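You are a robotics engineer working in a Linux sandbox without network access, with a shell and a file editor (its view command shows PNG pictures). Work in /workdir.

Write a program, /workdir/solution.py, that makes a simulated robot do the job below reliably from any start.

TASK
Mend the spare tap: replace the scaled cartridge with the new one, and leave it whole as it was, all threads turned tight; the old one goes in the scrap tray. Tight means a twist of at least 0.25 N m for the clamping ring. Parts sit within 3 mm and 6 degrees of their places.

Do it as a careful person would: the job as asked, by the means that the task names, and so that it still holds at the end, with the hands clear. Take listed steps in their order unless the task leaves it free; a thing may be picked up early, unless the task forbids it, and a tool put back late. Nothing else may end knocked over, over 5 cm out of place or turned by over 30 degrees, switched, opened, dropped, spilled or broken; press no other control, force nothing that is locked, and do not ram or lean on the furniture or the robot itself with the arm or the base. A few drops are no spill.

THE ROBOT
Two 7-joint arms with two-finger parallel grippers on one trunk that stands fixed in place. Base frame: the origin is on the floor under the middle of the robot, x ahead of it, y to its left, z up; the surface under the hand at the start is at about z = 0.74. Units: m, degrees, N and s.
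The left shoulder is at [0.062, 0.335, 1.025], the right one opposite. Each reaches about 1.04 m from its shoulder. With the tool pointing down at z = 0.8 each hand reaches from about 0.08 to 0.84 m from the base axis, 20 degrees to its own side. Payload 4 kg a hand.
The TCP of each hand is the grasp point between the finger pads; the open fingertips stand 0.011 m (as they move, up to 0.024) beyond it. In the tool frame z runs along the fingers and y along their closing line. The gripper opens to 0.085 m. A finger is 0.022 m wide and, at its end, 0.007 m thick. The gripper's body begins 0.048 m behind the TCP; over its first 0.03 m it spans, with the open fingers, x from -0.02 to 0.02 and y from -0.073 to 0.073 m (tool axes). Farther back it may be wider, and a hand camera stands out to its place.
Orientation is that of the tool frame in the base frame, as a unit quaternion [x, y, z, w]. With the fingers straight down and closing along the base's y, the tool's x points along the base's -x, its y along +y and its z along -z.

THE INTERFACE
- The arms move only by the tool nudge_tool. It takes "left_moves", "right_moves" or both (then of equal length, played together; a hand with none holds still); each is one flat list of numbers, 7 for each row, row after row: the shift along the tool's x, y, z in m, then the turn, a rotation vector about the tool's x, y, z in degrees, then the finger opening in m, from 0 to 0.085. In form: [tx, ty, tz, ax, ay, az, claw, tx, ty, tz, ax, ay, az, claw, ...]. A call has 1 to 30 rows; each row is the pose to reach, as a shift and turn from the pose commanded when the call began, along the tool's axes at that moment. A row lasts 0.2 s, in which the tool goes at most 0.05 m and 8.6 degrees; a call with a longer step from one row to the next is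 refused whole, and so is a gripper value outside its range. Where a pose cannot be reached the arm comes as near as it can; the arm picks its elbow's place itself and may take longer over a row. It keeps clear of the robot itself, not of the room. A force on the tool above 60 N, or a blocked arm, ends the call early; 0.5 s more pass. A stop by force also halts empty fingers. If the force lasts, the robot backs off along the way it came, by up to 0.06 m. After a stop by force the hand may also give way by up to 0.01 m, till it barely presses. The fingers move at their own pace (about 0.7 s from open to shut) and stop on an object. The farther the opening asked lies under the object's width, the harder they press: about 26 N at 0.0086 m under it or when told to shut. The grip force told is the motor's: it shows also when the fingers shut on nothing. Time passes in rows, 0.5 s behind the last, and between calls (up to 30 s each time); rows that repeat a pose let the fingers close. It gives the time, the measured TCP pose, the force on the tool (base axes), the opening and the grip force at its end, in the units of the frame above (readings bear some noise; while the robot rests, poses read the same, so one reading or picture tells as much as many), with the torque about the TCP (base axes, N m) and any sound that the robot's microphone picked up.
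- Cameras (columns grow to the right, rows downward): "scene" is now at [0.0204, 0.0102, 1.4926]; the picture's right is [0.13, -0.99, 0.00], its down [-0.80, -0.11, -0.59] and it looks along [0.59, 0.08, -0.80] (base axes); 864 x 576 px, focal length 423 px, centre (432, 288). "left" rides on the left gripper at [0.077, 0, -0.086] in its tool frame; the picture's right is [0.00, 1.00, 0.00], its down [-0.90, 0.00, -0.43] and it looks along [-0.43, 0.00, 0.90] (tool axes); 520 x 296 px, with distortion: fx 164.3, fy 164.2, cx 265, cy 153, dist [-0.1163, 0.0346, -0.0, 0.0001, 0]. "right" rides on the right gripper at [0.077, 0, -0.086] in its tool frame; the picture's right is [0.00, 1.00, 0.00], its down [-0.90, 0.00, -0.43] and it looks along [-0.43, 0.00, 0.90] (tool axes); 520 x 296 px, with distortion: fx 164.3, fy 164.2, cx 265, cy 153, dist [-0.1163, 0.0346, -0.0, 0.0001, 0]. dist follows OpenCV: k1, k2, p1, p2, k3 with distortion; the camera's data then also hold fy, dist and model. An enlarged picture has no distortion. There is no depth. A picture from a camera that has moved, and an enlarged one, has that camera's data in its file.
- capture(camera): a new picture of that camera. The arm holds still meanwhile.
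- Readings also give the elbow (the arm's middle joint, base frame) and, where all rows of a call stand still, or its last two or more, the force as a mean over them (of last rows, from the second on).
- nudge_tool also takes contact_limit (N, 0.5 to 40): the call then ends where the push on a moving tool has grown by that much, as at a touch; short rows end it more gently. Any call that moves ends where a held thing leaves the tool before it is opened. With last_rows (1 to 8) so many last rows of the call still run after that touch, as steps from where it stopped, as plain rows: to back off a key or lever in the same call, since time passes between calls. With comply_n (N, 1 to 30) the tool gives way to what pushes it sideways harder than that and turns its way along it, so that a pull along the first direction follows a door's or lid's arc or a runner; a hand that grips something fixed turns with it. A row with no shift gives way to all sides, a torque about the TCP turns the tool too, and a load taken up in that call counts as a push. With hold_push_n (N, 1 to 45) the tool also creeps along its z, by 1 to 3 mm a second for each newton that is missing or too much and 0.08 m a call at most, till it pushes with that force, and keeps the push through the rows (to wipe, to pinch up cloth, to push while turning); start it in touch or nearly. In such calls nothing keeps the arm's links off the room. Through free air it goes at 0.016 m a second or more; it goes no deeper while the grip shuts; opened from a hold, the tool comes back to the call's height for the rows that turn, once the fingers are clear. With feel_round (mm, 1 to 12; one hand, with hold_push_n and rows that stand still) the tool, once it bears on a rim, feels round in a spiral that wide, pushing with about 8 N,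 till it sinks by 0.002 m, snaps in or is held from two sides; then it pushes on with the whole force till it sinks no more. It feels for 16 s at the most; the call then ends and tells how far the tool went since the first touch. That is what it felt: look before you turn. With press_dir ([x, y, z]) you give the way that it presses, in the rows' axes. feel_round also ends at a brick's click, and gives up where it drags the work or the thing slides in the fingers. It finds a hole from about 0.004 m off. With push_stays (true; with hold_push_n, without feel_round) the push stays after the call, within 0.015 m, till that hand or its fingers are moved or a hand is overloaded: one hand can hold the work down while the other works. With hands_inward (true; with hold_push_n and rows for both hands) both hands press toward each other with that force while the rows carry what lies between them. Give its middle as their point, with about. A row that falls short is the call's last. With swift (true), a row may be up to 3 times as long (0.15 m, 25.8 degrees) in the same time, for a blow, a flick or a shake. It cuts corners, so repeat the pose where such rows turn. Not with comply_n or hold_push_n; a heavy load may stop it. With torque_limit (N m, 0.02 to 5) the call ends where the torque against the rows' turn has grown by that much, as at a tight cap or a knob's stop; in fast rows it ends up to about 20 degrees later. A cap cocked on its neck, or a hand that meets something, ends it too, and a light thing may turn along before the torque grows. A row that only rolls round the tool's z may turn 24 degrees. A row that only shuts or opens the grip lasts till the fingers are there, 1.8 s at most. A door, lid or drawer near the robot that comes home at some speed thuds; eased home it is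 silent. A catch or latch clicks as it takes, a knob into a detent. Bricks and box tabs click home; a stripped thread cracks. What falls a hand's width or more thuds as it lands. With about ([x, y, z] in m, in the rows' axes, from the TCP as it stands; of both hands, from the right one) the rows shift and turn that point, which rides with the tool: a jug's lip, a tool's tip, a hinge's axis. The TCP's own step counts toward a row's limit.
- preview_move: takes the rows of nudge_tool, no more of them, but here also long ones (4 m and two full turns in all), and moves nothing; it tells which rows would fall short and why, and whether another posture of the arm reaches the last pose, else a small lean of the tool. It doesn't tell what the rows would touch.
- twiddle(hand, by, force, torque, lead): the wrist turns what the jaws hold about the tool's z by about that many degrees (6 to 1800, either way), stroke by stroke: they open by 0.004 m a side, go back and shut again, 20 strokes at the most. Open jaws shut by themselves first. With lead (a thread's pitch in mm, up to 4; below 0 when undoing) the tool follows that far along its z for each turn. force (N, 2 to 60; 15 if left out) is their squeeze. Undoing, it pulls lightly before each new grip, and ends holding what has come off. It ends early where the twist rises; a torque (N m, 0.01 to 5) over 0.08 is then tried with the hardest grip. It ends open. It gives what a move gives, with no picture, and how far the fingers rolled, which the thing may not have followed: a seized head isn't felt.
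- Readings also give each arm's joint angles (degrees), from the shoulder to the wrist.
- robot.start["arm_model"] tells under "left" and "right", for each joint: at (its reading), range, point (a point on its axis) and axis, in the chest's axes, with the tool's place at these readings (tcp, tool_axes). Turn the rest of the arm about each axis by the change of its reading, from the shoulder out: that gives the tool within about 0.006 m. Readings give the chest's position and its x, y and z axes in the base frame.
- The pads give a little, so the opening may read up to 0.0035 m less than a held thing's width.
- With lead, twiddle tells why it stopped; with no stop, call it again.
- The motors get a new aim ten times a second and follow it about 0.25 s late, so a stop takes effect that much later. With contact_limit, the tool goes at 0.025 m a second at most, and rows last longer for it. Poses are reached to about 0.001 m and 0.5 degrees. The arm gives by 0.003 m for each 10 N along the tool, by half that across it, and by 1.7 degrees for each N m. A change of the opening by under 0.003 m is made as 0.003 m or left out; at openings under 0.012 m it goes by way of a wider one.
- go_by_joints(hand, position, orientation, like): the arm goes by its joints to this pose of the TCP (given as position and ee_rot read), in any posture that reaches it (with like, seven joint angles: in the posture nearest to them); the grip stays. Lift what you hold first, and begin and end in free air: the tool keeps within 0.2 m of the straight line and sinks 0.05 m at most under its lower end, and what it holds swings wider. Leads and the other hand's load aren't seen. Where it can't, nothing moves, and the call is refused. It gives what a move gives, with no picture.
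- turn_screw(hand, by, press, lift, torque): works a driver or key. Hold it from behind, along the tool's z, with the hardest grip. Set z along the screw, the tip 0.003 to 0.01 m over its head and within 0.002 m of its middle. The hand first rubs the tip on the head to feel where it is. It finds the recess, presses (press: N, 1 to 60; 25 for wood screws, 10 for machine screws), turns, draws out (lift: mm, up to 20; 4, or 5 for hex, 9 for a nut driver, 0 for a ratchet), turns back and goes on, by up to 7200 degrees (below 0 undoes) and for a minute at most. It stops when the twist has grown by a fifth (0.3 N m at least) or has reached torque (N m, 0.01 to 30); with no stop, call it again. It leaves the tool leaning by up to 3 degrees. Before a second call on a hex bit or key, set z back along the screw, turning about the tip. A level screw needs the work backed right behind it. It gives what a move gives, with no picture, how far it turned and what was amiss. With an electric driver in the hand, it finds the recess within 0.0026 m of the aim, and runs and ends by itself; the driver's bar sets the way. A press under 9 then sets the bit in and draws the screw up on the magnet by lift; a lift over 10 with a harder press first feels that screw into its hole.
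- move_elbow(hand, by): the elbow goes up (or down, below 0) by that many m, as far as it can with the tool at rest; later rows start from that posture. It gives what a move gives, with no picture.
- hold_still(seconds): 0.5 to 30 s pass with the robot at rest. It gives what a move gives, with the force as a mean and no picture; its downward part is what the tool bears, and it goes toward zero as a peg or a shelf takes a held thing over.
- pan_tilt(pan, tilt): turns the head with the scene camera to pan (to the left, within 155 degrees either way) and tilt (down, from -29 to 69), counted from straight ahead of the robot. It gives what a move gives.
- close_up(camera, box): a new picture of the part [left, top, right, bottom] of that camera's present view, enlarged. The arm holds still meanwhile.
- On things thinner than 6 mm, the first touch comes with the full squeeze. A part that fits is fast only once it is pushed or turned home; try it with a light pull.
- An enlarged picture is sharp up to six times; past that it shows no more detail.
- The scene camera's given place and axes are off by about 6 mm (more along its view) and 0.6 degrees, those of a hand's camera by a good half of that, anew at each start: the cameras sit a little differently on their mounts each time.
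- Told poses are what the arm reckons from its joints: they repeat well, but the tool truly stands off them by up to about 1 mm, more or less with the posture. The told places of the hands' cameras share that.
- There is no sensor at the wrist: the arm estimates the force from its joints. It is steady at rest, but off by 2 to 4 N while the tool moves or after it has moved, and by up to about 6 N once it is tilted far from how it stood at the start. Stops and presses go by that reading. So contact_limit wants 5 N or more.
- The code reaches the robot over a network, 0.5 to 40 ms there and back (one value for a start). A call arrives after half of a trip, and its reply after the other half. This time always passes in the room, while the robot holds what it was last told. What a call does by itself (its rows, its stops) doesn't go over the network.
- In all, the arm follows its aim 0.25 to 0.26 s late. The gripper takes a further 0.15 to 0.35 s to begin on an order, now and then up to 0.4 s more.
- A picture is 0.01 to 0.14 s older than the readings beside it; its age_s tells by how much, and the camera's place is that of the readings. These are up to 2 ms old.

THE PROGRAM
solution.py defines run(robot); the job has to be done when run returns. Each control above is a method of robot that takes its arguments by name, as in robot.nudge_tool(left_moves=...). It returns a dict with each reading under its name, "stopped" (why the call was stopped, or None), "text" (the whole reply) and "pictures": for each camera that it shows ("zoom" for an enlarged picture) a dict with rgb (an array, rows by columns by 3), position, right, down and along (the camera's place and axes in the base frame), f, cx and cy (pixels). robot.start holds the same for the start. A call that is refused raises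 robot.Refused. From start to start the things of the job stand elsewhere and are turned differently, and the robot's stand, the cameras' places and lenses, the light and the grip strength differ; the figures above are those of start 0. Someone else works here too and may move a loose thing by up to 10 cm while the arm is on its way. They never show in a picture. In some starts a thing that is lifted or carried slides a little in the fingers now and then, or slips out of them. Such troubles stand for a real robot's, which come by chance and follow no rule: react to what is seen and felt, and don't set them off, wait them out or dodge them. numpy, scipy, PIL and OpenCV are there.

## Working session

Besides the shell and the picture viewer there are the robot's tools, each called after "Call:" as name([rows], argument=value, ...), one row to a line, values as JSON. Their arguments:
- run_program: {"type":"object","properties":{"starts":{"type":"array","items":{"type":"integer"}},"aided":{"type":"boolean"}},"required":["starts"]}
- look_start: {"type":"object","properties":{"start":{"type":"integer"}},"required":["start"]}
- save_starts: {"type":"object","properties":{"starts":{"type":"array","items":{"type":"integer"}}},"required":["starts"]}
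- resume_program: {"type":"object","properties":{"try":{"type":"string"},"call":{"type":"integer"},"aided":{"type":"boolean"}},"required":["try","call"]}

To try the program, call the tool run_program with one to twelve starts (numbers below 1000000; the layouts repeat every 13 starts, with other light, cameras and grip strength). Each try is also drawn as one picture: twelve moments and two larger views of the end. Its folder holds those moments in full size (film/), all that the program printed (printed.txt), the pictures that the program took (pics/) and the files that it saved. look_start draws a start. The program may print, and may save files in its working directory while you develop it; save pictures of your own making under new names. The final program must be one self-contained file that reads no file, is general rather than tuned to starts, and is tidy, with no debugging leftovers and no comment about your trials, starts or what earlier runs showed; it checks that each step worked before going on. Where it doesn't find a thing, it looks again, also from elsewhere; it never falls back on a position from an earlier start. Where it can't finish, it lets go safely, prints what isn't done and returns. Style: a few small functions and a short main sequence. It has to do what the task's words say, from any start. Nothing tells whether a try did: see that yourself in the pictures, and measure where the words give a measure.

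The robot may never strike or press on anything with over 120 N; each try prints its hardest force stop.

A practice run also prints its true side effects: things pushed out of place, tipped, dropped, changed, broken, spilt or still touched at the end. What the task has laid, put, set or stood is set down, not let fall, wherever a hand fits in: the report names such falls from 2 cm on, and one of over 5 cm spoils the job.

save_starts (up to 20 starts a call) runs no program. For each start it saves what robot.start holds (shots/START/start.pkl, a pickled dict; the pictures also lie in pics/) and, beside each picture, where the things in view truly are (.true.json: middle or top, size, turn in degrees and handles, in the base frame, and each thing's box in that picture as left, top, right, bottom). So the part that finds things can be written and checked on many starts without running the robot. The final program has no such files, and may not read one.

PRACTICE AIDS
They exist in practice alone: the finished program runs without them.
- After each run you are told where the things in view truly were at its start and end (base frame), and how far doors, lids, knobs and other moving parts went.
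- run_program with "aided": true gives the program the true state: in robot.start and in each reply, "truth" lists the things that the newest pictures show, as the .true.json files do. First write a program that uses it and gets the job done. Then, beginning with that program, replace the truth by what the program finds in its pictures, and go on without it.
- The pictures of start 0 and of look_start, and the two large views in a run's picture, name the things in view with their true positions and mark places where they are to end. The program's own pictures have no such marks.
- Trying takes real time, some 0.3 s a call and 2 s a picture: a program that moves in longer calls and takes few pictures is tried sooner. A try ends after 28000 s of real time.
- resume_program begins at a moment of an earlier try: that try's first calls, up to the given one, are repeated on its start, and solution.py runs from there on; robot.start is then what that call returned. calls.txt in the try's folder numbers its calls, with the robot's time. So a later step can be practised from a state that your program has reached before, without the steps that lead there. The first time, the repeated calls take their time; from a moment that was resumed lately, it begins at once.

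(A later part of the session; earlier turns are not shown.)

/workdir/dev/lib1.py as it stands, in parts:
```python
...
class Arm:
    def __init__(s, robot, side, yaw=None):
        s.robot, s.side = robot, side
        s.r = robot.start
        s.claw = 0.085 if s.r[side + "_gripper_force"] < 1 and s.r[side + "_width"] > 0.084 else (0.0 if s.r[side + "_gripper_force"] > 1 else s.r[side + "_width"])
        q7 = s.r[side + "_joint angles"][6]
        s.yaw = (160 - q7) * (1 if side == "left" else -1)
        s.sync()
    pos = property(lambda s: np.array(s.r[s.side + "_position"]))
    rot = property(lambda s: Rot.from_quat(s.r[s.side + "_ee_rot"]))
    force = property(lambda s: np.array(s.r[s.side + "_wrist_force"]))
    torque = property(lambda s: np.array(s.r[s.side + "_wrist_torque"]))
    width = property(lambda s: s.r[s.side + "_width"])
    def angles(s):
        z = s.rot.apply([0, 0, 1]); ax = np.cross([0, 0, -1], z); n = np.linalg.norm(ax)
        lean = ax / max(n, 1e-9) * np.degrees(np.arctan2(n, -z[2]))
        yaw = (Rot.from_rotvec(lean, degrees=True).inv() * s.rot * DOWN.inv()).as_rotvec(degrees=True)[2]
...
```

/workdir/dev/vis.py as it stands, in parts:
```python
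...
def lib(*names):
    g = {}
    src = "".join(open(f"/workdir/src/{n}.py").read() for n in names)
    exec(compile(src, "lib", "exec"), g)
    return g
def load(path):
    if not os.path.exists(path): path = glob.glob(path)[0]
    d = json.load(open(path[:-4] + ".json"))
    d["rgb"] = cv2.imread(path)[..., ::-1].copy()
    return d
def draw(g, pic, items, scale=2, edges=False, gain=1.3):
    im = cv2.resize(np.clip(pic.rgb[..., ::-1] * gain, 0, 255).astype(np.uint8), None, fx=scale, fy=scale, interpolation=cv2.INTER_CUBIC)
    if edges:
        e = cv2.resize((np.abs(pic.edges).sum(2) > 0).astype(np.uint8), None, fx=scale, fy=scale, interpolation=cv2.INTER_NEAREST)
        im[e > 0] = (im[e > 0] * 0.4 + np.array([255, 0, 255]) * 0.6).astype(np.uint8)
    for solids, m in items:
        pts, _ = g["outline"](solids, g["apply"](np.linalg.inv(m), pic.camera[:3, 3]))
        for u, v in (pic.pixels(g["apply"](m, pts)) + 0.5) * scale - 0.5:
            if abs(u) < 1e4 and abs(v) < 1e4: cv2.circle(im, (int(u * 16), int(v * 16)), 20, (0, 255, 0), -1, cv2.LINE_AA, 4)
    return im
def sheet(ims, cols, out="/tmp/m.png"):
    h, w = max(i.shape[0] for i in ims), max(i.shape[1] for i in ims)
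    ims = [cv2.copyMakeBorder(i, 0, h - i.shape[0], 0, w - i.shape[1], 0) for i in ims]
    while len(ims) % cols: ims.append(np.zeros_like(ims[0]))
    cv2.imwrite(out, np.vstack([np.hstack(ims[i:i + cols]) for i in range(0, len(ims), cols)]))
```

View /tmp/m0.png

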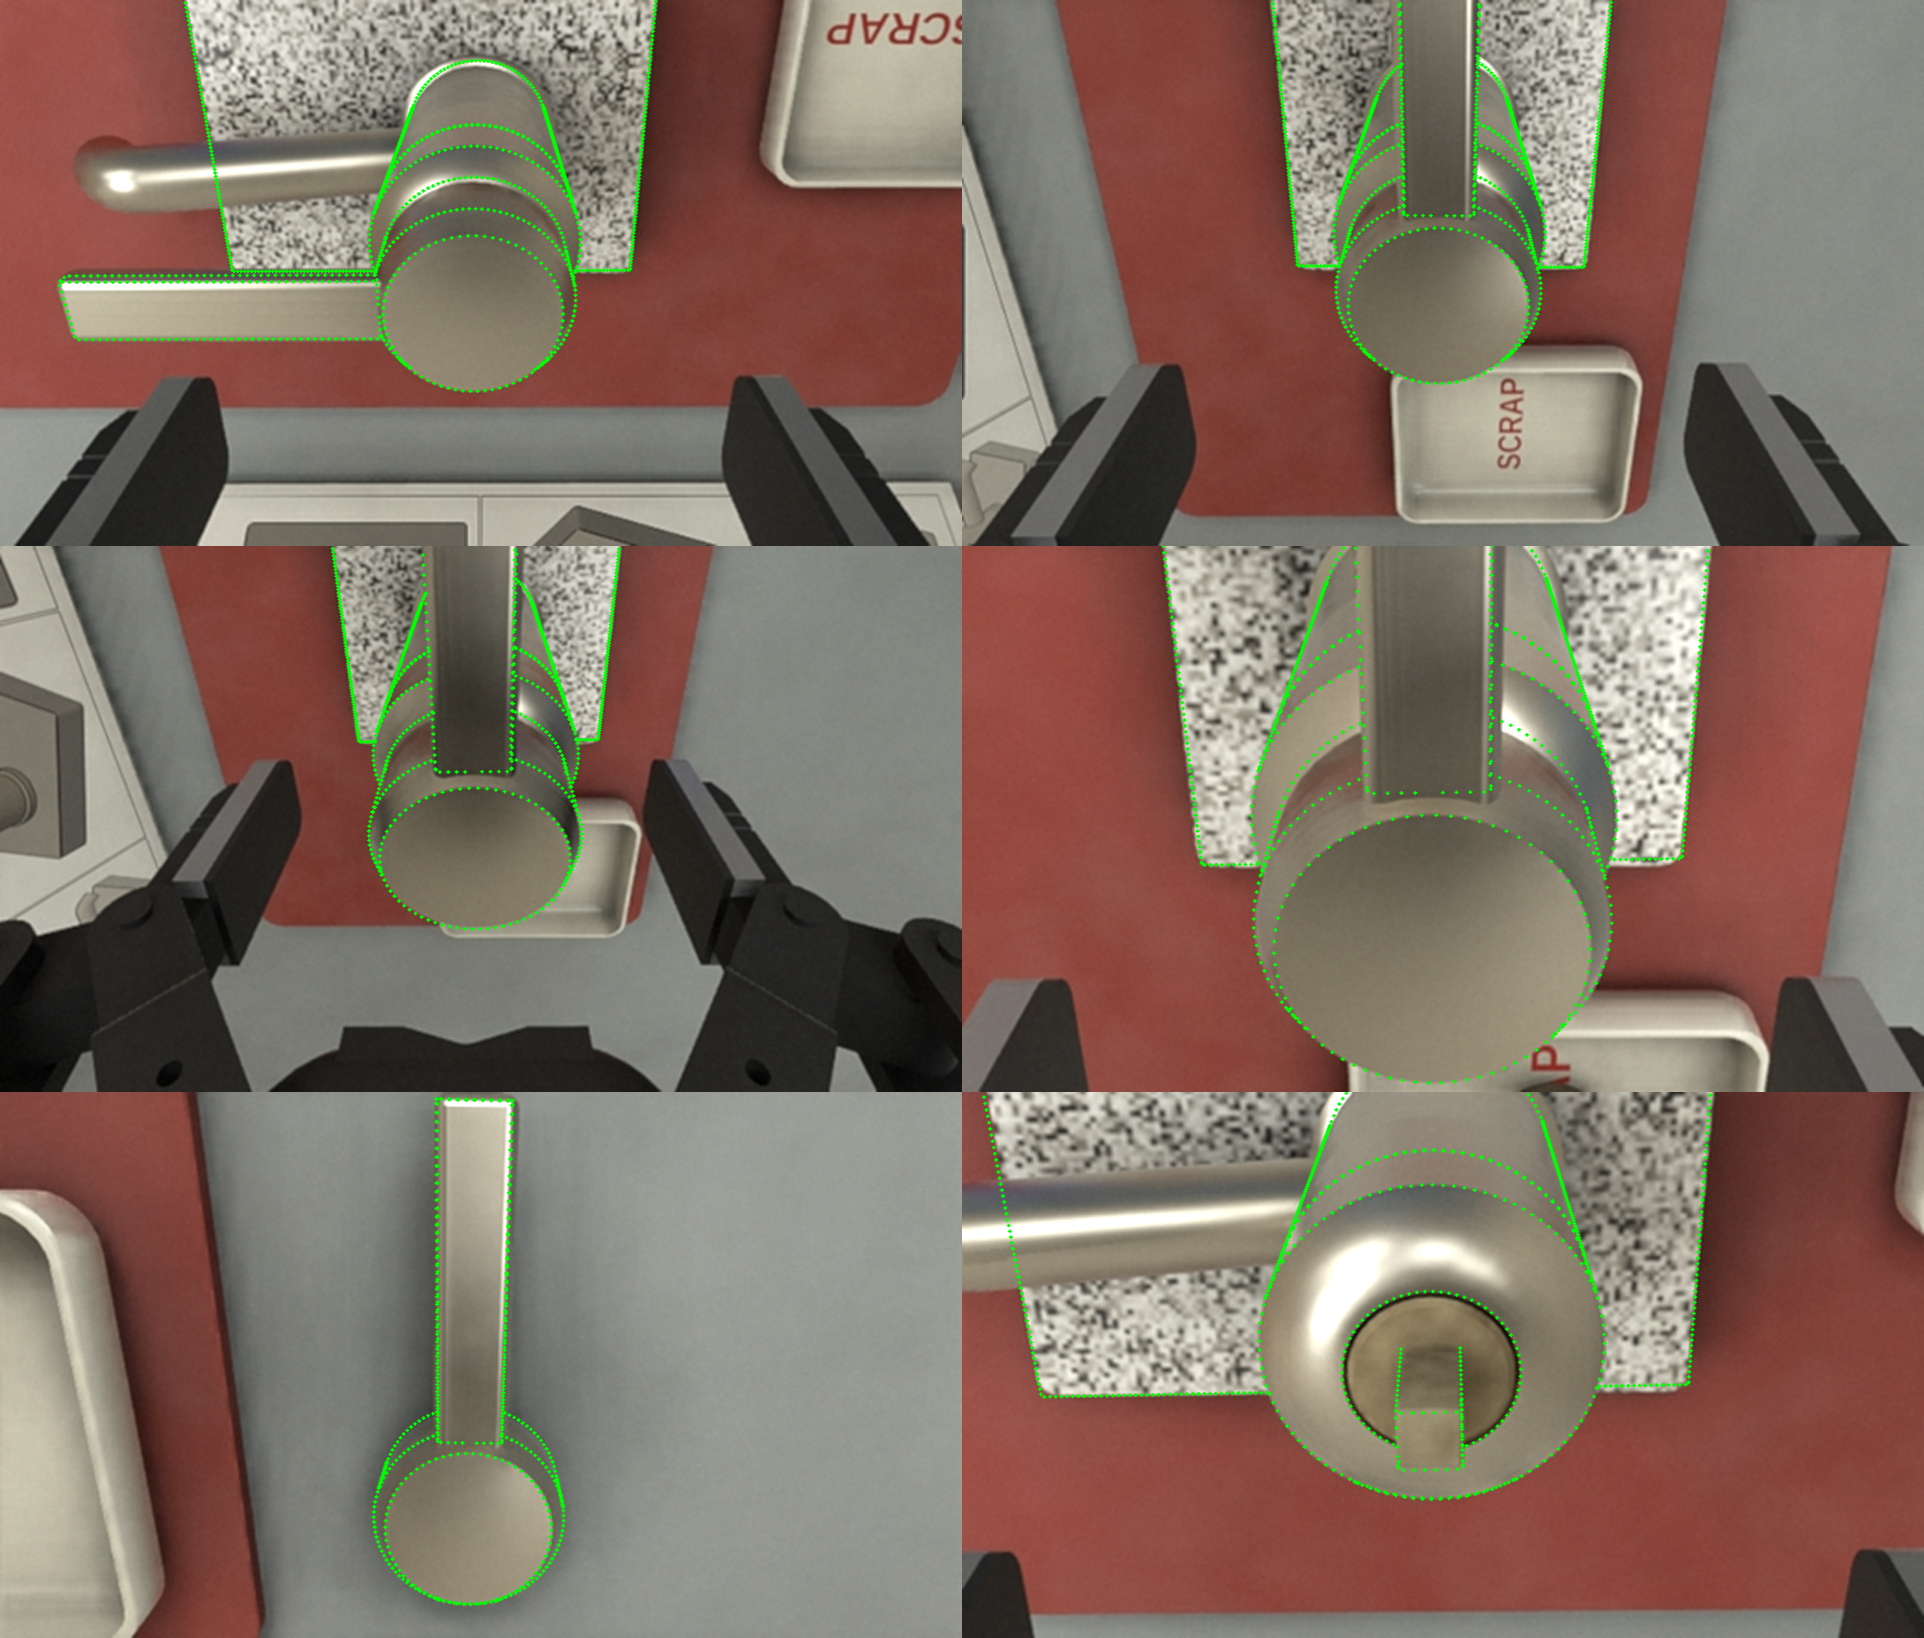

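View /tmp/m2.png

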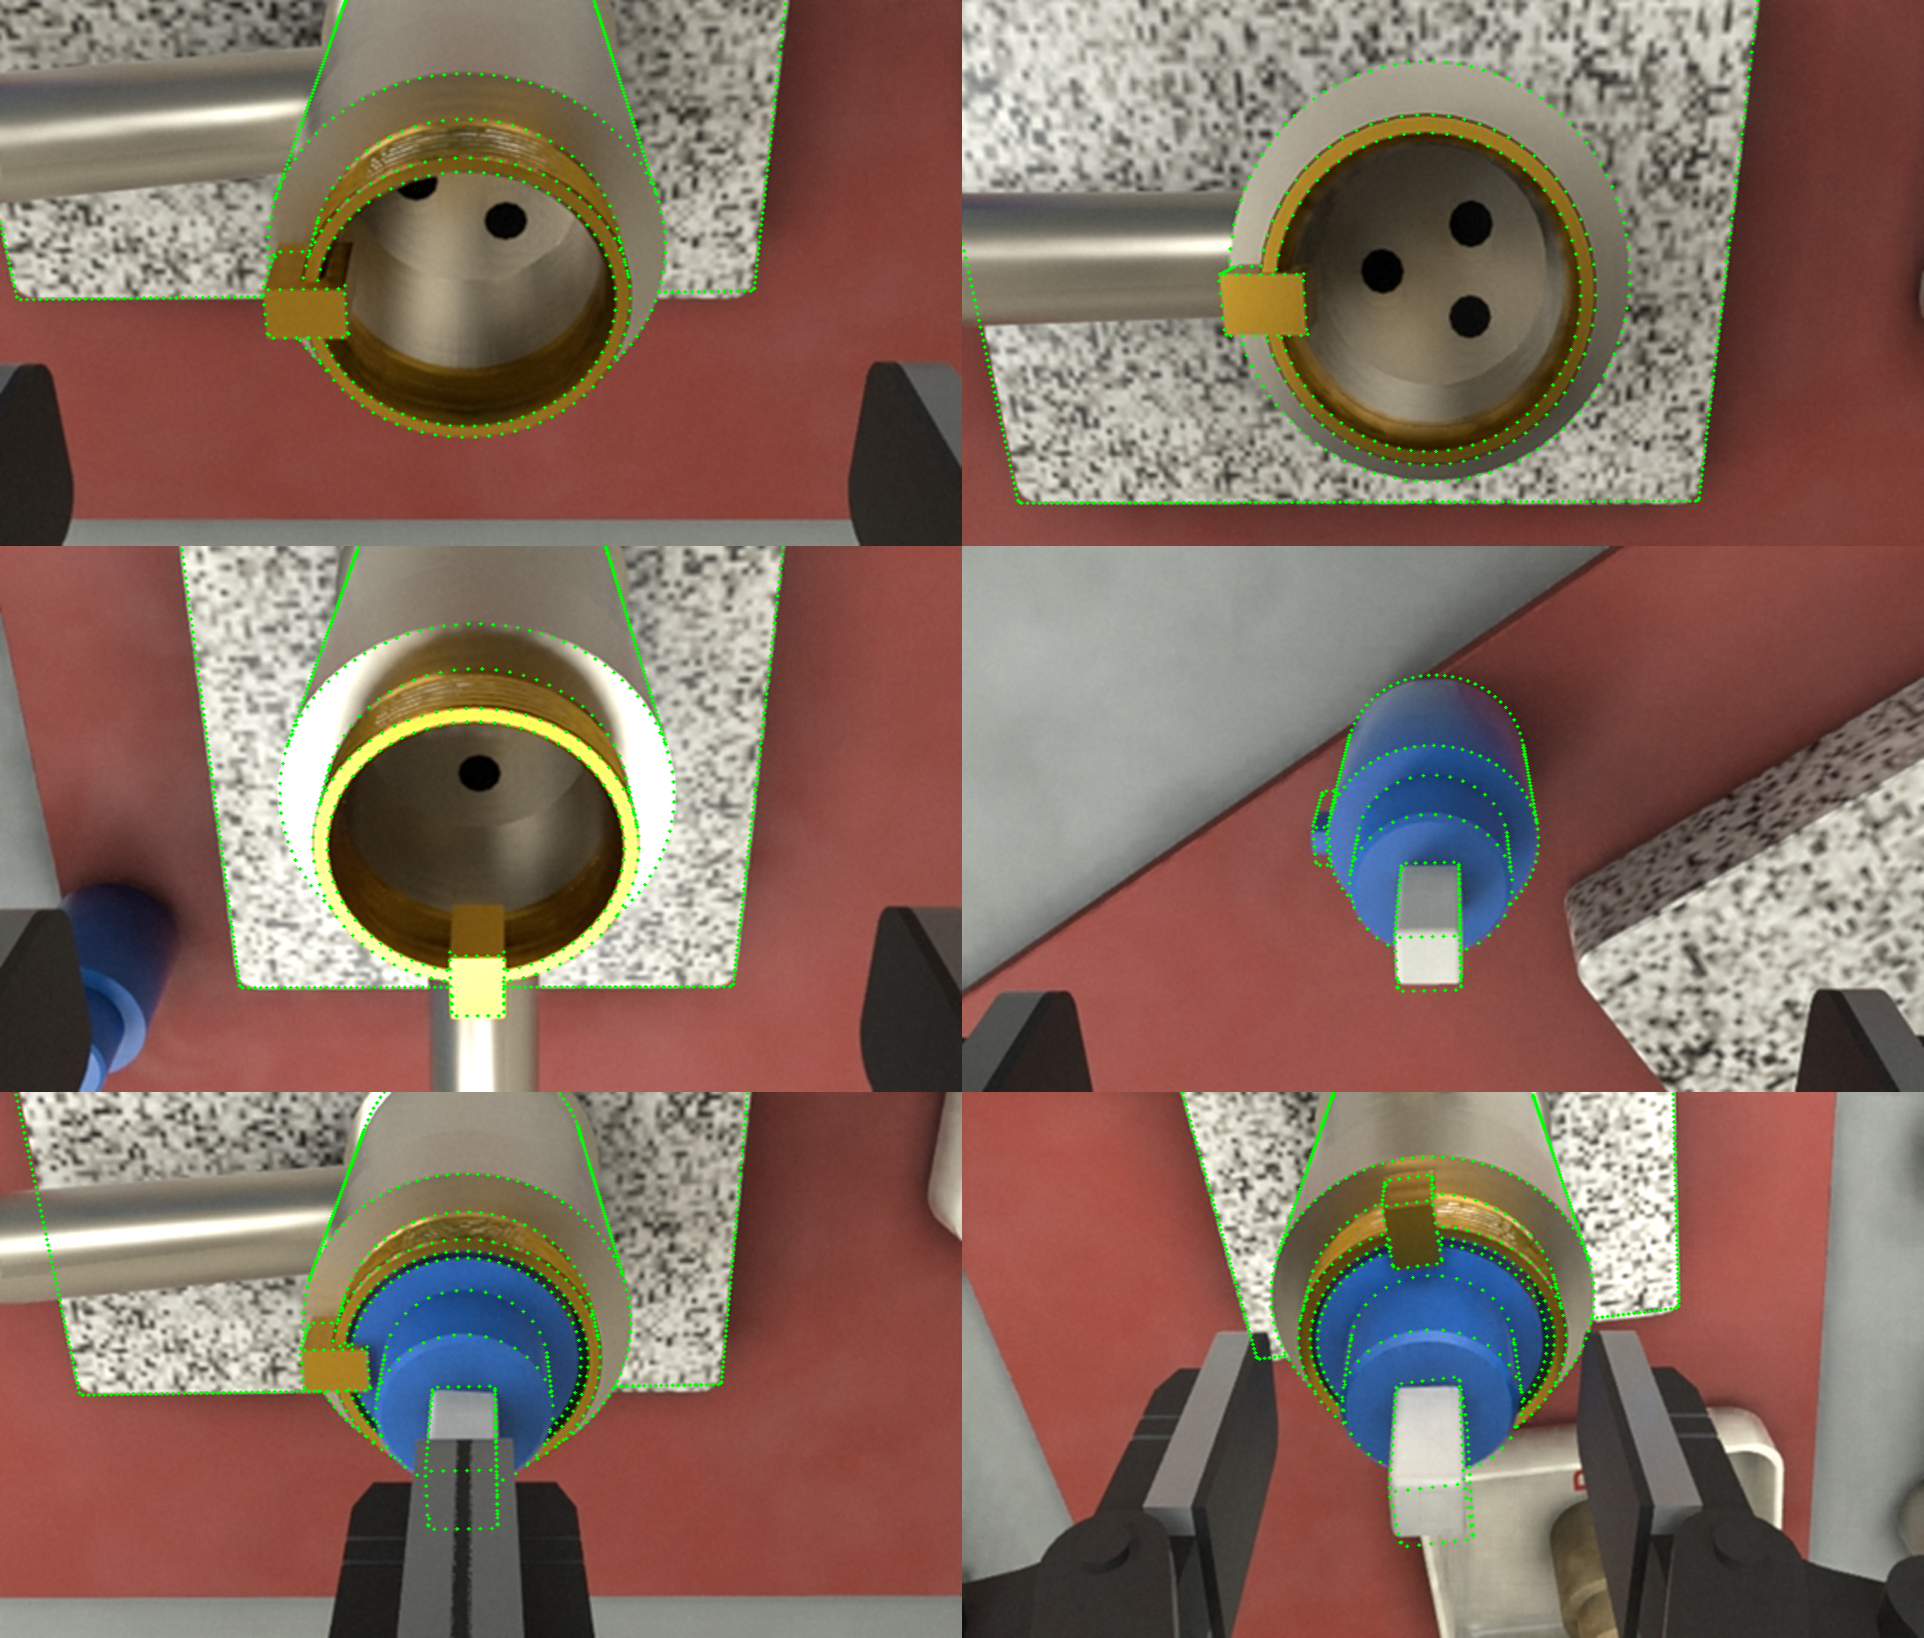

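```bash
cd /workdir && grep -v truth runs/014_start10/printed.txt | cut -c1-230 | head -70; sed -n '/^WATCH/,$p' runs/014_start10/solution.py
```

```text
[start] t=325.2 p=[0.5941 0.1095 0.8925] yaw=180.3 l=[ 0.2 -0.2] F=[ 1.7 -3.5  4.3] T=[0.12 0.24 0.24] w=0.0471 g=42.5 q7=-6.1 
[grip 0.058] t=326.7 p=[0.5941 0.1095 0.8925] yaw=180.2 l=[ 0.2 -0.1] F=[ 0.1 -1.  -0.9] T=[0.03 0.15 0.21] w=0.0585 g=0.0 q7=-6.1 
[go] t=327.4 p=[0.5889 0.1133 0.8884] yaw=180.2 l=[0.1 0.3] F=[ 1.9 -1.9 -0.2] T=[0.32 0.32 0.21] w=0.0585 g=0.1 q7=-5.5 
[go] t=329.8 p=[0.589  0.113  0.8885] yaw=300.0 l=[0.  0.3] F=[ 2.3  1.2 -0.9] T=[-0.26  0.32  0.12] w=0.0585 g=0.0 q7=-107.7 
[grip 0.0] t=331.4 p=[0.5901 0.1146 0.8887] yaw=299.8 l=[0.1 0.2] F=[ 3.3  1.8 -1.3] T=[0.13 0.07 0.18] w=0.0475 g=42.8 q7=-107.4 
[rel] t=337.3 p=[0.5934 0.1076 0.8891] yaw=149.8 l=[ 0.2 -0.4] F=[10.7 -7.  -1.3] T=[0.07 0.05 0.26] w=0.0475 g=41.9 q7=27.3 
[rel] t=341.6 p=[0.5869 0.1113 0.8872] yaw=-0.3 l=[-0.2  0.5] F=[-1.8 -0.9 -0.1] T=[-0.04  0.17  0.22] w=0.0471 g=40.4 q7=159.5 
[grip 0.058] t=343.2 p=[0.5869 0.1112 0.8873] yaw=-0.3 l=[-0.2  0.5] F=[ 1.7  0.9 -0.5] T=[-0.15  0.24  0.2 ] w=0.0585 g=0.1 q7=159.4 
[go] t=343.9 p=[0.5868 0.1113 0.8872] yaw=-0.3 l=[-0.2  0.5] F=[ 1.7  0.8 -0.5] T=[-0.14  0.24  0.21] w=0.0585 g=0.0 q7=159.4 
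[go] t=349.2 p=[0.5893 0.1138 0.8876] yaw=300.0 l=[0.1 0.4] F=[ 0.   0.7 -1.3] T=[-0.15  0.1   0.22] w=0.0585 g=0.1 q7=-105.4 
[grip 0.0] t=350.8 p=[0.5891 0.1132 0.8873] yaw=300.0 l=[0.1 0.4] F=[ 0.1  1.2 -1.6] T=[-0.16  0.08  0.21] w=0.0479 g=41.9 q7=-105.5 
[rel] t=355.1 p=[0.5921 0.11   0.8864] yaw=149.7 l=[ 0.  -0.4] F=[ 9.9 -3.4 -2.9] T=[-0.09  0.12  0.16] w=0.0479 g=42.3 q7=31.3 
[rel] t=360.2 p=[0.5877 0.1114 0.8856] yaw=-0.5 l=[-0.2  0.5] F=[-1.1 -1.8 -0.6] T=[-0.03  0.32  0.35] w=0.0479 g=42.2 q7=163.9 
[grip 0.058] t=361.3 p=[0.589  0.1132 0.8867] yaw=-0.1 l=[-0.2  0.5] F=[ 0.5 -0.4 -1.3] T=[0.   0.12 0.17] w=0.0581 g=0.1 q7=163.7 
[go] t=362.1 p=[0.589  0.1133 0.8865] yaw=-0.1 l=[-0.2  0.5] F=[ 0.5 -0.3 -1.2] T=[-0.01  0.13  0.17] w=0.0581 g=0.0 q7=163.7 
[go] t=367.5 p=[0.5894 0.1137 0.8859] yaw=300.0 l=[0.  0.3] F=[ 0.   0.9 -1.1] T=[-0.15  0.14  0.28] w=0.0581 g=0.0 q7=-104.9 
[grip 0.0] t=369.3 p=[0.5891 0.1133 0.8862] yaw=300.0 l=[-0.1  0.2] F=[ 1.9  0.8 -1.4] T=[-0.23  0.63  0.24] w=0.0475 g=41.8 q7=-104.8 
[rel] t=373.6 p=[0.5913 0.1106 0.8856] yaw=149.6 l=[-0.  -0.1] F=[ 6.1 -2.5 -1.2] T=[-0.07 -0.14  0.31] w=0.0475 g=40.7 q7=33.1 
[rel] t=377.5 p=[0.5887 0.1108 0.8854] yaw=26.3 l=[-0.2  0.3] F=[ 0.9  0.5 -1.3] T=[-0.17  0.04 -0.15] w=0.0471 g=40.9 q7=141.1 ['stopped in row 17 (left hand): the torque grew by the amount asked; the commanded pose is ']
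[rel] t=378.7 p=[0.5887 0.1108 0.8853] yaw=26.6 l=[-0.2  0.3] F=[ 0.3  0.7 -1.5] T=[-0.6  -0.11  0.04] w=0.0471 g=40.6 q7=140.9 
[rel] t=379.8 p=[0.5888 0.1109 0.8853] yaw=26.1 l=[-0.1  0.4] F=[-0.8  0.8 -0.1] T=[-0.35 -0.04  0.84] w=0.0471 g=41.4 q7=141.3 
[rel] t=380.9 p=[0.5889 0.1109 0.8853] yaw=25.3 l=[-0.1  0.3] F=[ 0.  -0.5  0.3] T=[0.3  0.24 1.05] w=0.0471 g=40.8 q7=142.0 
[rel] t=382.0 p=[0.5889 0.111  0.8853] yaw=24.3 l=[0.1 0.2] F=[ 0.9 -0.6 -0.8] T=[0.48 0.32 0.76] w=0.0471 g=41.0 q7=142.7 
[grip 0.058] t=383.1 p=[0.589  0.1109 0.8855] yaw=23.3 l=[0.1 0.2] F=[-0.1  0.4 -1. ] T=[-0.11  0.    0.29] w=0.0585 g=0.1 q7=143.6 
[go] t=384.4 p=[0.589  0.111  0.8853] yaw=23.3 l=[0.1 0.2] F=[ 0.   0.3 -1.1] T=[-0.09  0.02  0.29] w=0.0585 g=0.1 q7=143.6 
WATCH = ["ring", "new", "shroud", "lever"]
def run(robot):
    T = np.array([0.590, 0.1122, 0])
    L = Arm(robot, "left")
    L.show("start")
    L.grip(0.058)
    zoom(robot, "left", T + [0, 0, 0.88], 0.08)
    L.go([*T[:2], 0.893], lean=(0, 0))
    for k in range(5):
        L.go(yaw=300)
        L.grip(0.0)
        for i in range(2):
            L.rel([0, 0, -0.0006], turn=-150, astep=8, torque_limit=0.3)
            if L.r["stopped"]: break
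        zoom(robot, "left", T + [0, 0, 0.88], 0.08)
        if L.r["stopped"]: break
        L.grip(0.058)
        L.go([*T[:2], L.cp[2]], lean=(0, 0))
    for i in range(4):
        L.rel(turn=-1, hold=2)
    L.grip(0.058)
    L.go(hold=3)
    zoom(robot, "left", T + [0, 0, 0.88], 0.08)
```

```bash
cd /workdir && grep -v truth runs/007_start10/printed.txt | cut -c1-230 | sed -n 8,40p;  grep -v truth runs/008_start10/printed.txt | cut -c1-230 | head -40
```

```text
[go] t=61.3 p=[0.5932 0.1093 0.8892] rv=[-0.1 -0.3  0.5] F=[-1.5 -0.6  0.1] T=[ 0.16 -0.14  0.28] w=0.06 g=0.1 q7=154.0 []
[grip 0.0] t=62.9 p=[0.5932 0.1095 0.8895] rv=[-0.1 -0.3  0.5] F=[-1.9 -0.4  3.3] T=[ 0.29 -0.01  0.33] w=0.0471 g=41.7 q7=154.0 []
[rel] t=64.4 p=[0.5932 0.1095 0.8895] rv=[ 0.  -0.3 10.3] F=[-1.5  1.2  2.9] T=[-0.22 -0.07  0.2 ] w=0.0471 g=42.2 q7=145.1 []
[rel] t=65.9 p=[0.5932 0.1096 0.8895] rv=[ 0.1 -0.3 19.9] F=[-2.  1.  4.] T=[-0.14 -0.27  0.23] w=0.0471 g=42.4 q7=136.5 []
[rel] t=67.4 p=[0.5932 0.1096 0.8895] rv=[ 0.1 -0.3 30.3] F=[0.1 1.7 3.9] T=[-0.31  0.23  0.11] w=0.0471 g=41.9 q7=127.4 []
[twiddle] t=95.8 p=[0.593  0.1092 0.8906] rv=[  -1.1    0.3 -149.7] F=[-2.   0.9 -0.9] T=[-0.11 -0.27  0.19] w=0.0703 g=0.0 q7=-37.0 ['fingers rolled: -360.0', 'strokes: 3']
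[twiddle] t=138.2 p=[0.593  0.1094 0.892 ] rv=[  -1.1   -0.6 -149.7] F=[ 0.7 -0.4 -0.3] T=[-0.06  0.21  0.26] w=0.0703 g=0.1 q7=-42.3 ['fingers rolled: -360.0', 'strokes: 4']
[twiddle] t=182.6 p=[0.593  0.1098 0.8938] rv=[  -0.9   -0.6 -149.7] F=[2.  0.5 1.3] T=[-0.14  0.39  0.19] w=0.0703 g=0.0 q7=-45.2 ['fingers rolled: -360.0', 'strokes: 4']
[twiddle] t=245.5 p=[0.5932 0.1088 0.8961] rv=[ -1.1  -0.1 -72.2] F=[ 0.2 -0.2  0.8] T=[0.07 0.22 0.16] w=0.0699 g=0.0 q7=-115.4 ['fingers rolled: -204.0', 'strokes: 8', 'stopped: it turns too hard, or the strokes slip, at about 0
[twiddle] t=293.3 p=[0.5932 0.1075 0.8986] rv=[ -0.7  -0.4 -76.2] F=[ 0.   0.4 -0.7] T=[-0.07  0.    0.22] w=0.0707 g=0.0 q7=-112.7 ['fingers rolled: -360.0', 'strokes: 4']
[twiddle] t=341.6 p=[0.5923 0.1101 0.9008] rv=[ -0.5  -0.9 -78.9] F=[ 0.2 -0.7 -0.3] T=[0.04 0.13 0.11] w=0.0703 g=0.0 q7=-110.4 ['fingers rolled: -360.0', 'strokes: 4']
[go] t=183.8 p=[0.5934 0.1104 0.896 ] rv=[  -0.2    0.  -149.7] F=[ 2.   0.7 -0.1] T=[-0.16  0.49  0.13] w=0.0604 g=0.0 q7=-45.6 []
[go] t=186.7 p=[0.593  0.1092 0.8965] rv=[  0.2  -0.2 -60. ] F=[-1.3  1.1 -0.6] T=[-0.06 -0.14  0.34] w=0.0604 g=0.1 q7=-124.8 []
[go] t=188.9 p=[0.5929 0.1108 0.8954] rv=[ 0.1  0.3 -0.2] F=[-0.7 -0.3 -0.3] T=[ 0.05 -0.09  0.23] w=0.0604 g=0.0 q7=-175.5 []
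[grip 0.0] t=190.7 p=[0.5925 0.1095 0.8955] rv=[-0.1  0.2 -0.2] F=[ 0.4 -2.4  0.4] T=[ 0.01 -0.01  0.19] w=0.0479 g=42.4 q7=-175.5 []
[rel] t=191.4 p=[0.5925 0.1095 0.8955] rv=[-0.1  0.2 -0.2] F=[ 0.9 -2.4  0.3] T=[-0.01 -0.05  0.18] w=0.0479 g=42.0 q7=-175.5 []
[rel] t=192.2 p=[0.5925 0.1095 0.8955] rv=[-0.1  0.2 -0.2] F=[ 1.3 -2.6 -1.4] T=[-0.01 -0.06  0.18] w=0.0479 g=42.1 q7=-175.5 []
[rel] t=192.9 p=[0.5923 0.1099 0.8975] rv=[-0.1  0.2 -0.2] F=[ 0.  -1.5 -1.1] T=[ 0.01 -0.07  0.13] w=0.0479 g=42.3 q7=-175.5 []
[rel] t=193.6 p=[0.593  0.1104 0.8994] rv=[-0.1  0.3 -0.3] F=[-1.9 -1.8 -1.1] T=[-0.09  0.02  0.23] w=0.0479 g=42.4 q7=-175.5 []
```

```bash
cd /workdir && cat > src/a_geom.py <<'E'
"""Replace the cartridge of a mixer tap.

Things are found by fitting the outlines of simple solid models to the edges in the pictures.
A pose is a 4 x 4 matrix. A thing's frame lies in the middle of its foot, with z up its axis and
x along its lug, arm or spout.
"""
import itertools

import cv2
import numpy as np
from scipy.optimize import least_squares
from scipy.spatial import ConvexHull, cKDTree
from scipy.spatial.transform import Rotation

inv, norm = np.linalg.inv, np.linalg.norm


class Mishap(Exception):
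    """A step went wrong and may be tried again."""


class Stuck(Exception):
    """The job cannot go on."""


# ------------------------------------------------------------------ poses

def pose(at=(0, 0, 0), heading=0.0, tilt=(0, 0, 0)):
    """The pose at a place, turned about z by heading and then by the rotation vector tilt."""
    m = np.eye(4)
    m[:3, :3] = (Rotation.from_rotvec(tilt, degrees=True)
                 * Rotation.from_euler("z", heading, degrees=True)).as_matrix()
    m[:3, 3] = at
    return m


def up(height):
    return pose((0, 0, height))


def apply(m, points):
    return points @ m[:3, :3].T + m[:3, 3]


def changed(m, change, frame=None):
    """The pose shifted (mm) and turned (degrees) in a frame, or else about its own origin."""
    frame = pose(m[:3, 3]) if frame is None else frame
    return frame @ pose(change[:3] / 1000, tilt=change[3:]) @ inv(frame) @ m


def heading_of(m, axis=0):
    return np.degrees(np.arctan2(m[1, axis], m[0, axis]))


def tilt_of(m):
    return np.degrees(np.arccos(np.clip(m[2, 2], -1, 1)))


def angle_between(a, b):
    return np.degrees(Rotation.from_matrix(a[:3, :3].T @ b[:3, :3]).magnitude())


def gap(a, b):
    """The level distance between two poses."""
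    return norm(a[:2, 3] - b[:2, 3])


def wrap(angle):
    return (angle + 180) % 360 - 180


def grid(xs, ys):
    return np.array([(x, y, 0) for x in xs for y in ys], float)


FLIP = pose(tilt=(180, 0, 0))


# ------------------------------------------------------------------ shapes, with sizes in mm

class Solid:
    """A convex piece: its corners, its faces and the pairs of corners joined by a sharp edge."""

    def __init__(self, corners, edges):
        self.corners = corners
        self.edges = {tuple(sorted(e)) for e in edges}
        self.faces = np.unique(ConvexHull(corners).equations.round(6), axis=0)


def lathe(*rims, smooth=(), sides=36):
    """A round solid from its sharp rims and its smooth ones, each as (radius, height)."""
    angles = np.arange(sides) * 2 * np.pi / sides
    corners = [(r * np.cos(a), r * np.sin(a), z) for r, z in rims + smooth for a in angles]
    return Solid(np.array(corners) / 1000,
                 [(k * sides + i, k * sides + (i + 1) % sides) for k in range(len(rims)) for i in range(sides)])


def box(xs, ys, zs):
    return Solid(np.array(list(itertools.product(xs, ys, zs))) / 1000,
                 [(i, i | bit) for i in range(8) for bit in (1, 2, 4) if not i & bit])


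def moved(m, solids):
    return [Solid(apply(m, s.corners), s.edges) for s in solids]


def dotted(ends, spacing):
    """Points along the lines between pairs of ends, with the lines' directions."""
    starts, steps = ends[:, 0], ends[:, 1] - ends[:, 0]
    counts = np.maximum(1, np.round(norm(steps, axis=1) / spacing)).astype(int)
    shares = np.concatenate([(np.arange(n) + 0.5) / n for n in counts])
    starts, steps = np.repeat(starts, counts, 0), np.repeat(steps, counts, 0)
    return starts + shares[:, None] * steps, steps / norm(steps, axis=1, keepdims=True)


def hidden(solids, points, eye):
    """Which of the points one of the solids hides from the eye."""
    covered = np.zeros(len(points), bool)
    for s in solids:
        outside = points @ s.faces[:, :3].T + s.faces[:, 3] + 0.0002
        rate = (eye - points) @ s.faces[:, :3].T + 1e-12
        enters = np.where(rate < 0, -outside / rate, 0).max(1).clip(0)
        leaves = np.where(rate > 0, -outside / rate, 1).min(1)
        covered |= enters < leaves
    return covered


def outline(solids, eye, spacing):
    """Points and directions of the edges and silhouettes that are seen from the eye."""
    ends = []
    for s in solids:
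        rays = s.corners - eye
        view = Rotation.align_vectors([[0, 0, 1]], [rays.mean(0)])[0].apply(rays)
        silhouette = ConvexHull(view[:, :2] / view[:, 2:]).simplices
        ends.append(s.corners[list(s.edges | {tuple(sorted(e)) for e in silhouette})])
    points, ways = dotted(np.concatenate(ends), spacing)
    seen = ~hidden(solids, points, eye)
    return points[seen], ways[seen]


E
cat > src/b_pic.py <<'E'
# ------------------------------------------------------------------ pictures

def camera_pose(shot):
    m = pose(shot["position"])
    m[:3, :3] = Rotation.from_matrix(np.transpose([shot["right"], shot["down"], shot["along"]])).as_matrix()
    return m


def edges_of(rgb):
    """Thin edges as complex numbers: the length is their strength, the angle twice their normal's."""
    soft = cv2.GaussianBlur(rgb.astype(np.float32), (0, 0), 1.3)
    gx, gy = (cv2.Sobel(soft, -1, *d) for d in ((1, 0), (0, 1)))
    gx, gy = (g - 0.5 * g.mean(2, keepdims=True) for g in (gx, gy))
    twice = ((gx + 1j * gy) ** 2).sum(2)
    slope = np.sqrt(twice) * 40
    floor = np.clip(2 * np.percentile(abs(slope), 25), 100, 200)
    thin = cv2.Canny(slope.real.astype(np.int16), slope.imag.astype(np.int16), floor, floor, L2gradient=True)
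    return (thin > 0) * twice / (abs(twice) + (floor / 20) ** 2)


def colours_of(rgb):
    hue, saturation, _ = cv2.split(cv2.cvtColor(cv2.blur(rgb, (3, 3)).astype(np.float32), cv2.COLOR_RGB2HSV))
    masks = {"red": (abs(wrap(hue - 2)) < 14) & (saturation > 0.33),
             "brass": (abs(hue - 45) < 20) & (saturation > 0.58),
             "blue": (abs(hue - 220) < 25) & (saturation > 0.4)}
    masks["plain"] = ~np.any(list(masks.values()), 0)
    return masks


class Picture:
    """A picture without distortion. Places in it are complex numbers: column + 1j * row."""

    def __init__(self, shot, mount_error=np.eye(4)):
        self.rgb = shot["rgb"]  #dev
        self.camera = camera_pose(shot) @ mount_error
        self.f, self.centre = shot["f"], complex(shot["cx"] - 0.5, shot["cy"] - 0.5)
        self.edges, self.colours = edges_of(shot["rgb"]), colours_of(shot["rgb"])
        self.blurred = {}
        self.screens = []

    def pixels(self, points):
        seen = apply(inv(self.camera), points)
        return (seen[..., 0] + 1j * seen[..., 1]) / np.maximum(seen[..., 2], 1e-3) * self.f + self.centre

    def scale(self, points):
        """Pixels to the metre at these points."""
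        return self.f / norm(points.reshape(-1, 3).mean(0) - self.camera[:3, 3])

    def normals(self, points, ways):
        run = self.pixels(points + 1e-4 * ways) - self.pixels(points)
        return 1j * run / (abs(run) + 1e-12)

    def colour(self, name, points):
        return sample(self.colours[name].astype(np.float32), np.atleast_2d(self.pixels(points)))

    def strength(self, at, normals, blur):
        """How nearly each place lies on an edge with that normal, up to 1."""
        blur = max(1, round(blur))
        if blur not in self.blurred:
            parts = np.dstack([self.edges.real, self.edges.imag]).astype(np.float32)
            self.blurred[blur] = cv2.GaussianBlur(parts, (0, 0), blur) * blur * 2.5
        found, wanted = sample(self.blurred[blur], at), normals ** 2
        return np.minimum(found[..., 0] * wanted.real + found[..., 1] * wanted.imag, 1)

    def outline(self, solids, m, spacing=0.0015):
        """The part of the outline that this picture can show, in the base frame."""
        eye = self.camera[:3, 3]
        points, ways = outline(solids, apply(inv(m), eye), spacing)
        points, ways = apply(m, points), ways @ m[:3, :3].T
        at, (rows, columns) = self.pixels(points), self.edges.shape
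        shown = (at.real > 0) & (at.real < columns) & (at.imag > 0) & (at.imag < rows)
        shown &= ~hidden(self.screens, points, eye)
        return points[shown], ways[shown]

    def match(self, solids, m, shifts=np.zeros((1, 3)), grain=0.0004):
        """For each shift of the pose, the share of the outline that lies on edges."""
        points, ways = self.outline(solids, m, max(grain, 0.0015))
        if len(points) < 40:
            return np.zeros(len(shifts))
        every = 1 + len(points) * len(shifts) // 60000
        points, ways = points[::every], ways[::every]
        return self.strength(self.pixels(points + shifts[:, None]), self.normals(points, ways),
                             grain * self.scale(points)).mean(1)

    def misses(self, solids, m, reach):
        """Pairs the outline with the edges within reach; gives the misses (mm) as a function of the pose."""
        points, ways = self.outline(solids, m)
        if not len(points):
            return lambda _: []
        normals, scale, offsets = self.normals(points, ways), self.scale(points), np.linspace(-1, 1, 25)
        probes = self.pixels(points)[:, None] + normals[:, None] * offsets * max(reach * scale, 2)
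        strength = self.strength(probes, normals[:, None], 1) * np.exp(-1.5 * offsets ** 2)
        goals = probes[np.arange(len(points)), strength.argmax(1)]
        weights, own = strength.max(1).clip(0) * 1000 / scale, apply(inv(m), points)
        return lambda new: weights * ((self.pixels(apply(new, own)) - goals) / normals).real


def sample(image, at):
    return cv2.remap(image, at.real.astype(np.float32), at.imag.astype(np.float32), cv2.INTER_LINEAR)


def adjust(pictures, solids, poses, count, reach):
    """The unknowns x, each expected within about 1, for which poses(x) suits the pictures best."""
    x = np.zeros(count)
    for within in np.geomspace(reach, 0.0007, 6):
        misses = [p.misses(solids, m, within) for p, m in zip(pictures, poses(x))]
        x = least_squares(lambda y: np.concatenate([f(m) for f, m in zip(misses, poses(y))] + [y]), x,
                          method="lm", max_nfev=2 * count + 2).x
    return x


def fit(picture, solids, guesses, radius, spread, grain=0.0015, frame=None):
    """(match, pose) of the best fit. Each guess is slid about within the radius in steps of grain,
    and the best few are refined, by about as much as spread gives for each shift and turn."""
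    steps = np.arange(-round(radius / grain), round(radius / grain) + 1) * grain
    shifts, rough, fine = grid(steps, steps), [], []
    for m in guesses:
        match = picture.match(solids, m, shifts, grain)
        for _ in range(2):
            best = match.argmax()
            rough.append((match[best], pose(shifts[best]) @ m))
            match[norm(shifts - shifts[best], axis=1) < 3 * grain] = -1
    for _, m in sorted(rough, key=lambda r: -r[0])[:3 + len(guesses) // 40]:
        x = adjust([picture], solids, lambda y: [changed(m, y * spread, frame)], 6, 1.7 * grain)
        m = changed(m, x * spread, frame)
        fine.append((picture.match(solids, m)[0], m))
    return max(fine, key=lambda f: f[0])


FLAT = np.array([10, 10, 0, 0, 0, 10])
UNEVEN = np.array([10, 10, 2, 4, 4, 10])
IN_HAND = np.array([3, 0.3, 2, 0.3, 3, 3])


E
cat > dev/t3.py <<'E'
from vis import *
import time, pickle
g = lib("a_geom", "b_pic"); globals().update({k: v for k, v in g.items() if not k.startswith("__")})
# spout geometry
pics = [Picture(load(f"/workdir/runs/{f}_zoom.png")) for f in ("003*/pics/005", "004*/pics/038", "0*/pics/166", "0*/pics/171")]
for p in pics: p.camera = up(-0.003) @ p.camera
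ms = [pose((0.5927, 0.1078, 0.748), -89.8), pose((0.5924, 0.1078, 0.748), -89.5), pose((0.5933, 0.1077, 0.748), -89.6), pose((0.5919, 0.1101, 0.748), -89.9)]
best = []
for r in (8, 8.5, 9, 9.5, 10, 10.5, 11):
  for z0 in range(60, 100, 2):
    for a in range(72, 92, 2):
        S = moved(pose((0, 0, z0 / 1000), tilt=(0, a, 0)), [lathe(smooth=((r, 28), (r, 118)), sides=24)])
        best.append((sum(p.match(S, m)[0] for p, m in zip(pics, ms)), r, z0, a))
best.sort(reverse=True); print(best[:6])
_, r, z0, a = best[0]
S = moved(pose((0, 0, z0 / 1000), tilt=(0, a, 0)), [lathe(smooth=((r, 28), (r, 118)), sides=24)])
sheet([draw(g, p, [(S, m)], 1.5) for p, m in zip(pics, ms)], 2)
E
python3 - <<'E'
s=open('/workdir/dev/vis.py').read()
a=s.index("    if edges:"); b=s.index("def sheet")
s=s[:a]+'''    if edges:
        e = cv2.resize(np.abs(pic.edges).astype(np.float32), None, fx=scale, fy=scale, interpolation=cv2.INTER_NEAREST)[..., None] * 0.8
        im = (im * (1 - e) + np.array([255, 0, 255]) * e).astype(np.uint8)
    for solids, m in items:
        pts, _ = pic.outline(solids, m)
        for z in (pic.pixels(pts) + 0.5 + 0.5j) * scale - 0.5 - 0.5j:
            cv2.circle(im, (int(z.real * 16), int(z.imag * 16)), 16, (0, 255, 0), -1, cv2.LINE_AA, 4)
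    return im
'''+s[b:]
open('/workdir/dev/vis.py','w').write(s)
E
cd dev; export OMP_NUM_THREADS=1 OPENBLAS_NUM_THREADS=1; time python3 t3.py
```

```text
[(np.float64(1.18622683161159), 10.5, 60, 78), (np.float64(1.1689172565835497), 10.5, 64, 80), (np.float64(1.1297716835256737), 10.5, 66, 82), (np.float64(1.1066991384480036), 10.5, 68, 82), (np.float64(1.0863951846579778), 10.5, 62, 78), (np.float64(1.073156484775287), 10.5, 62, 80)]
real	0m5.331s
user	0m4.776s
sys	0m0.204s
```

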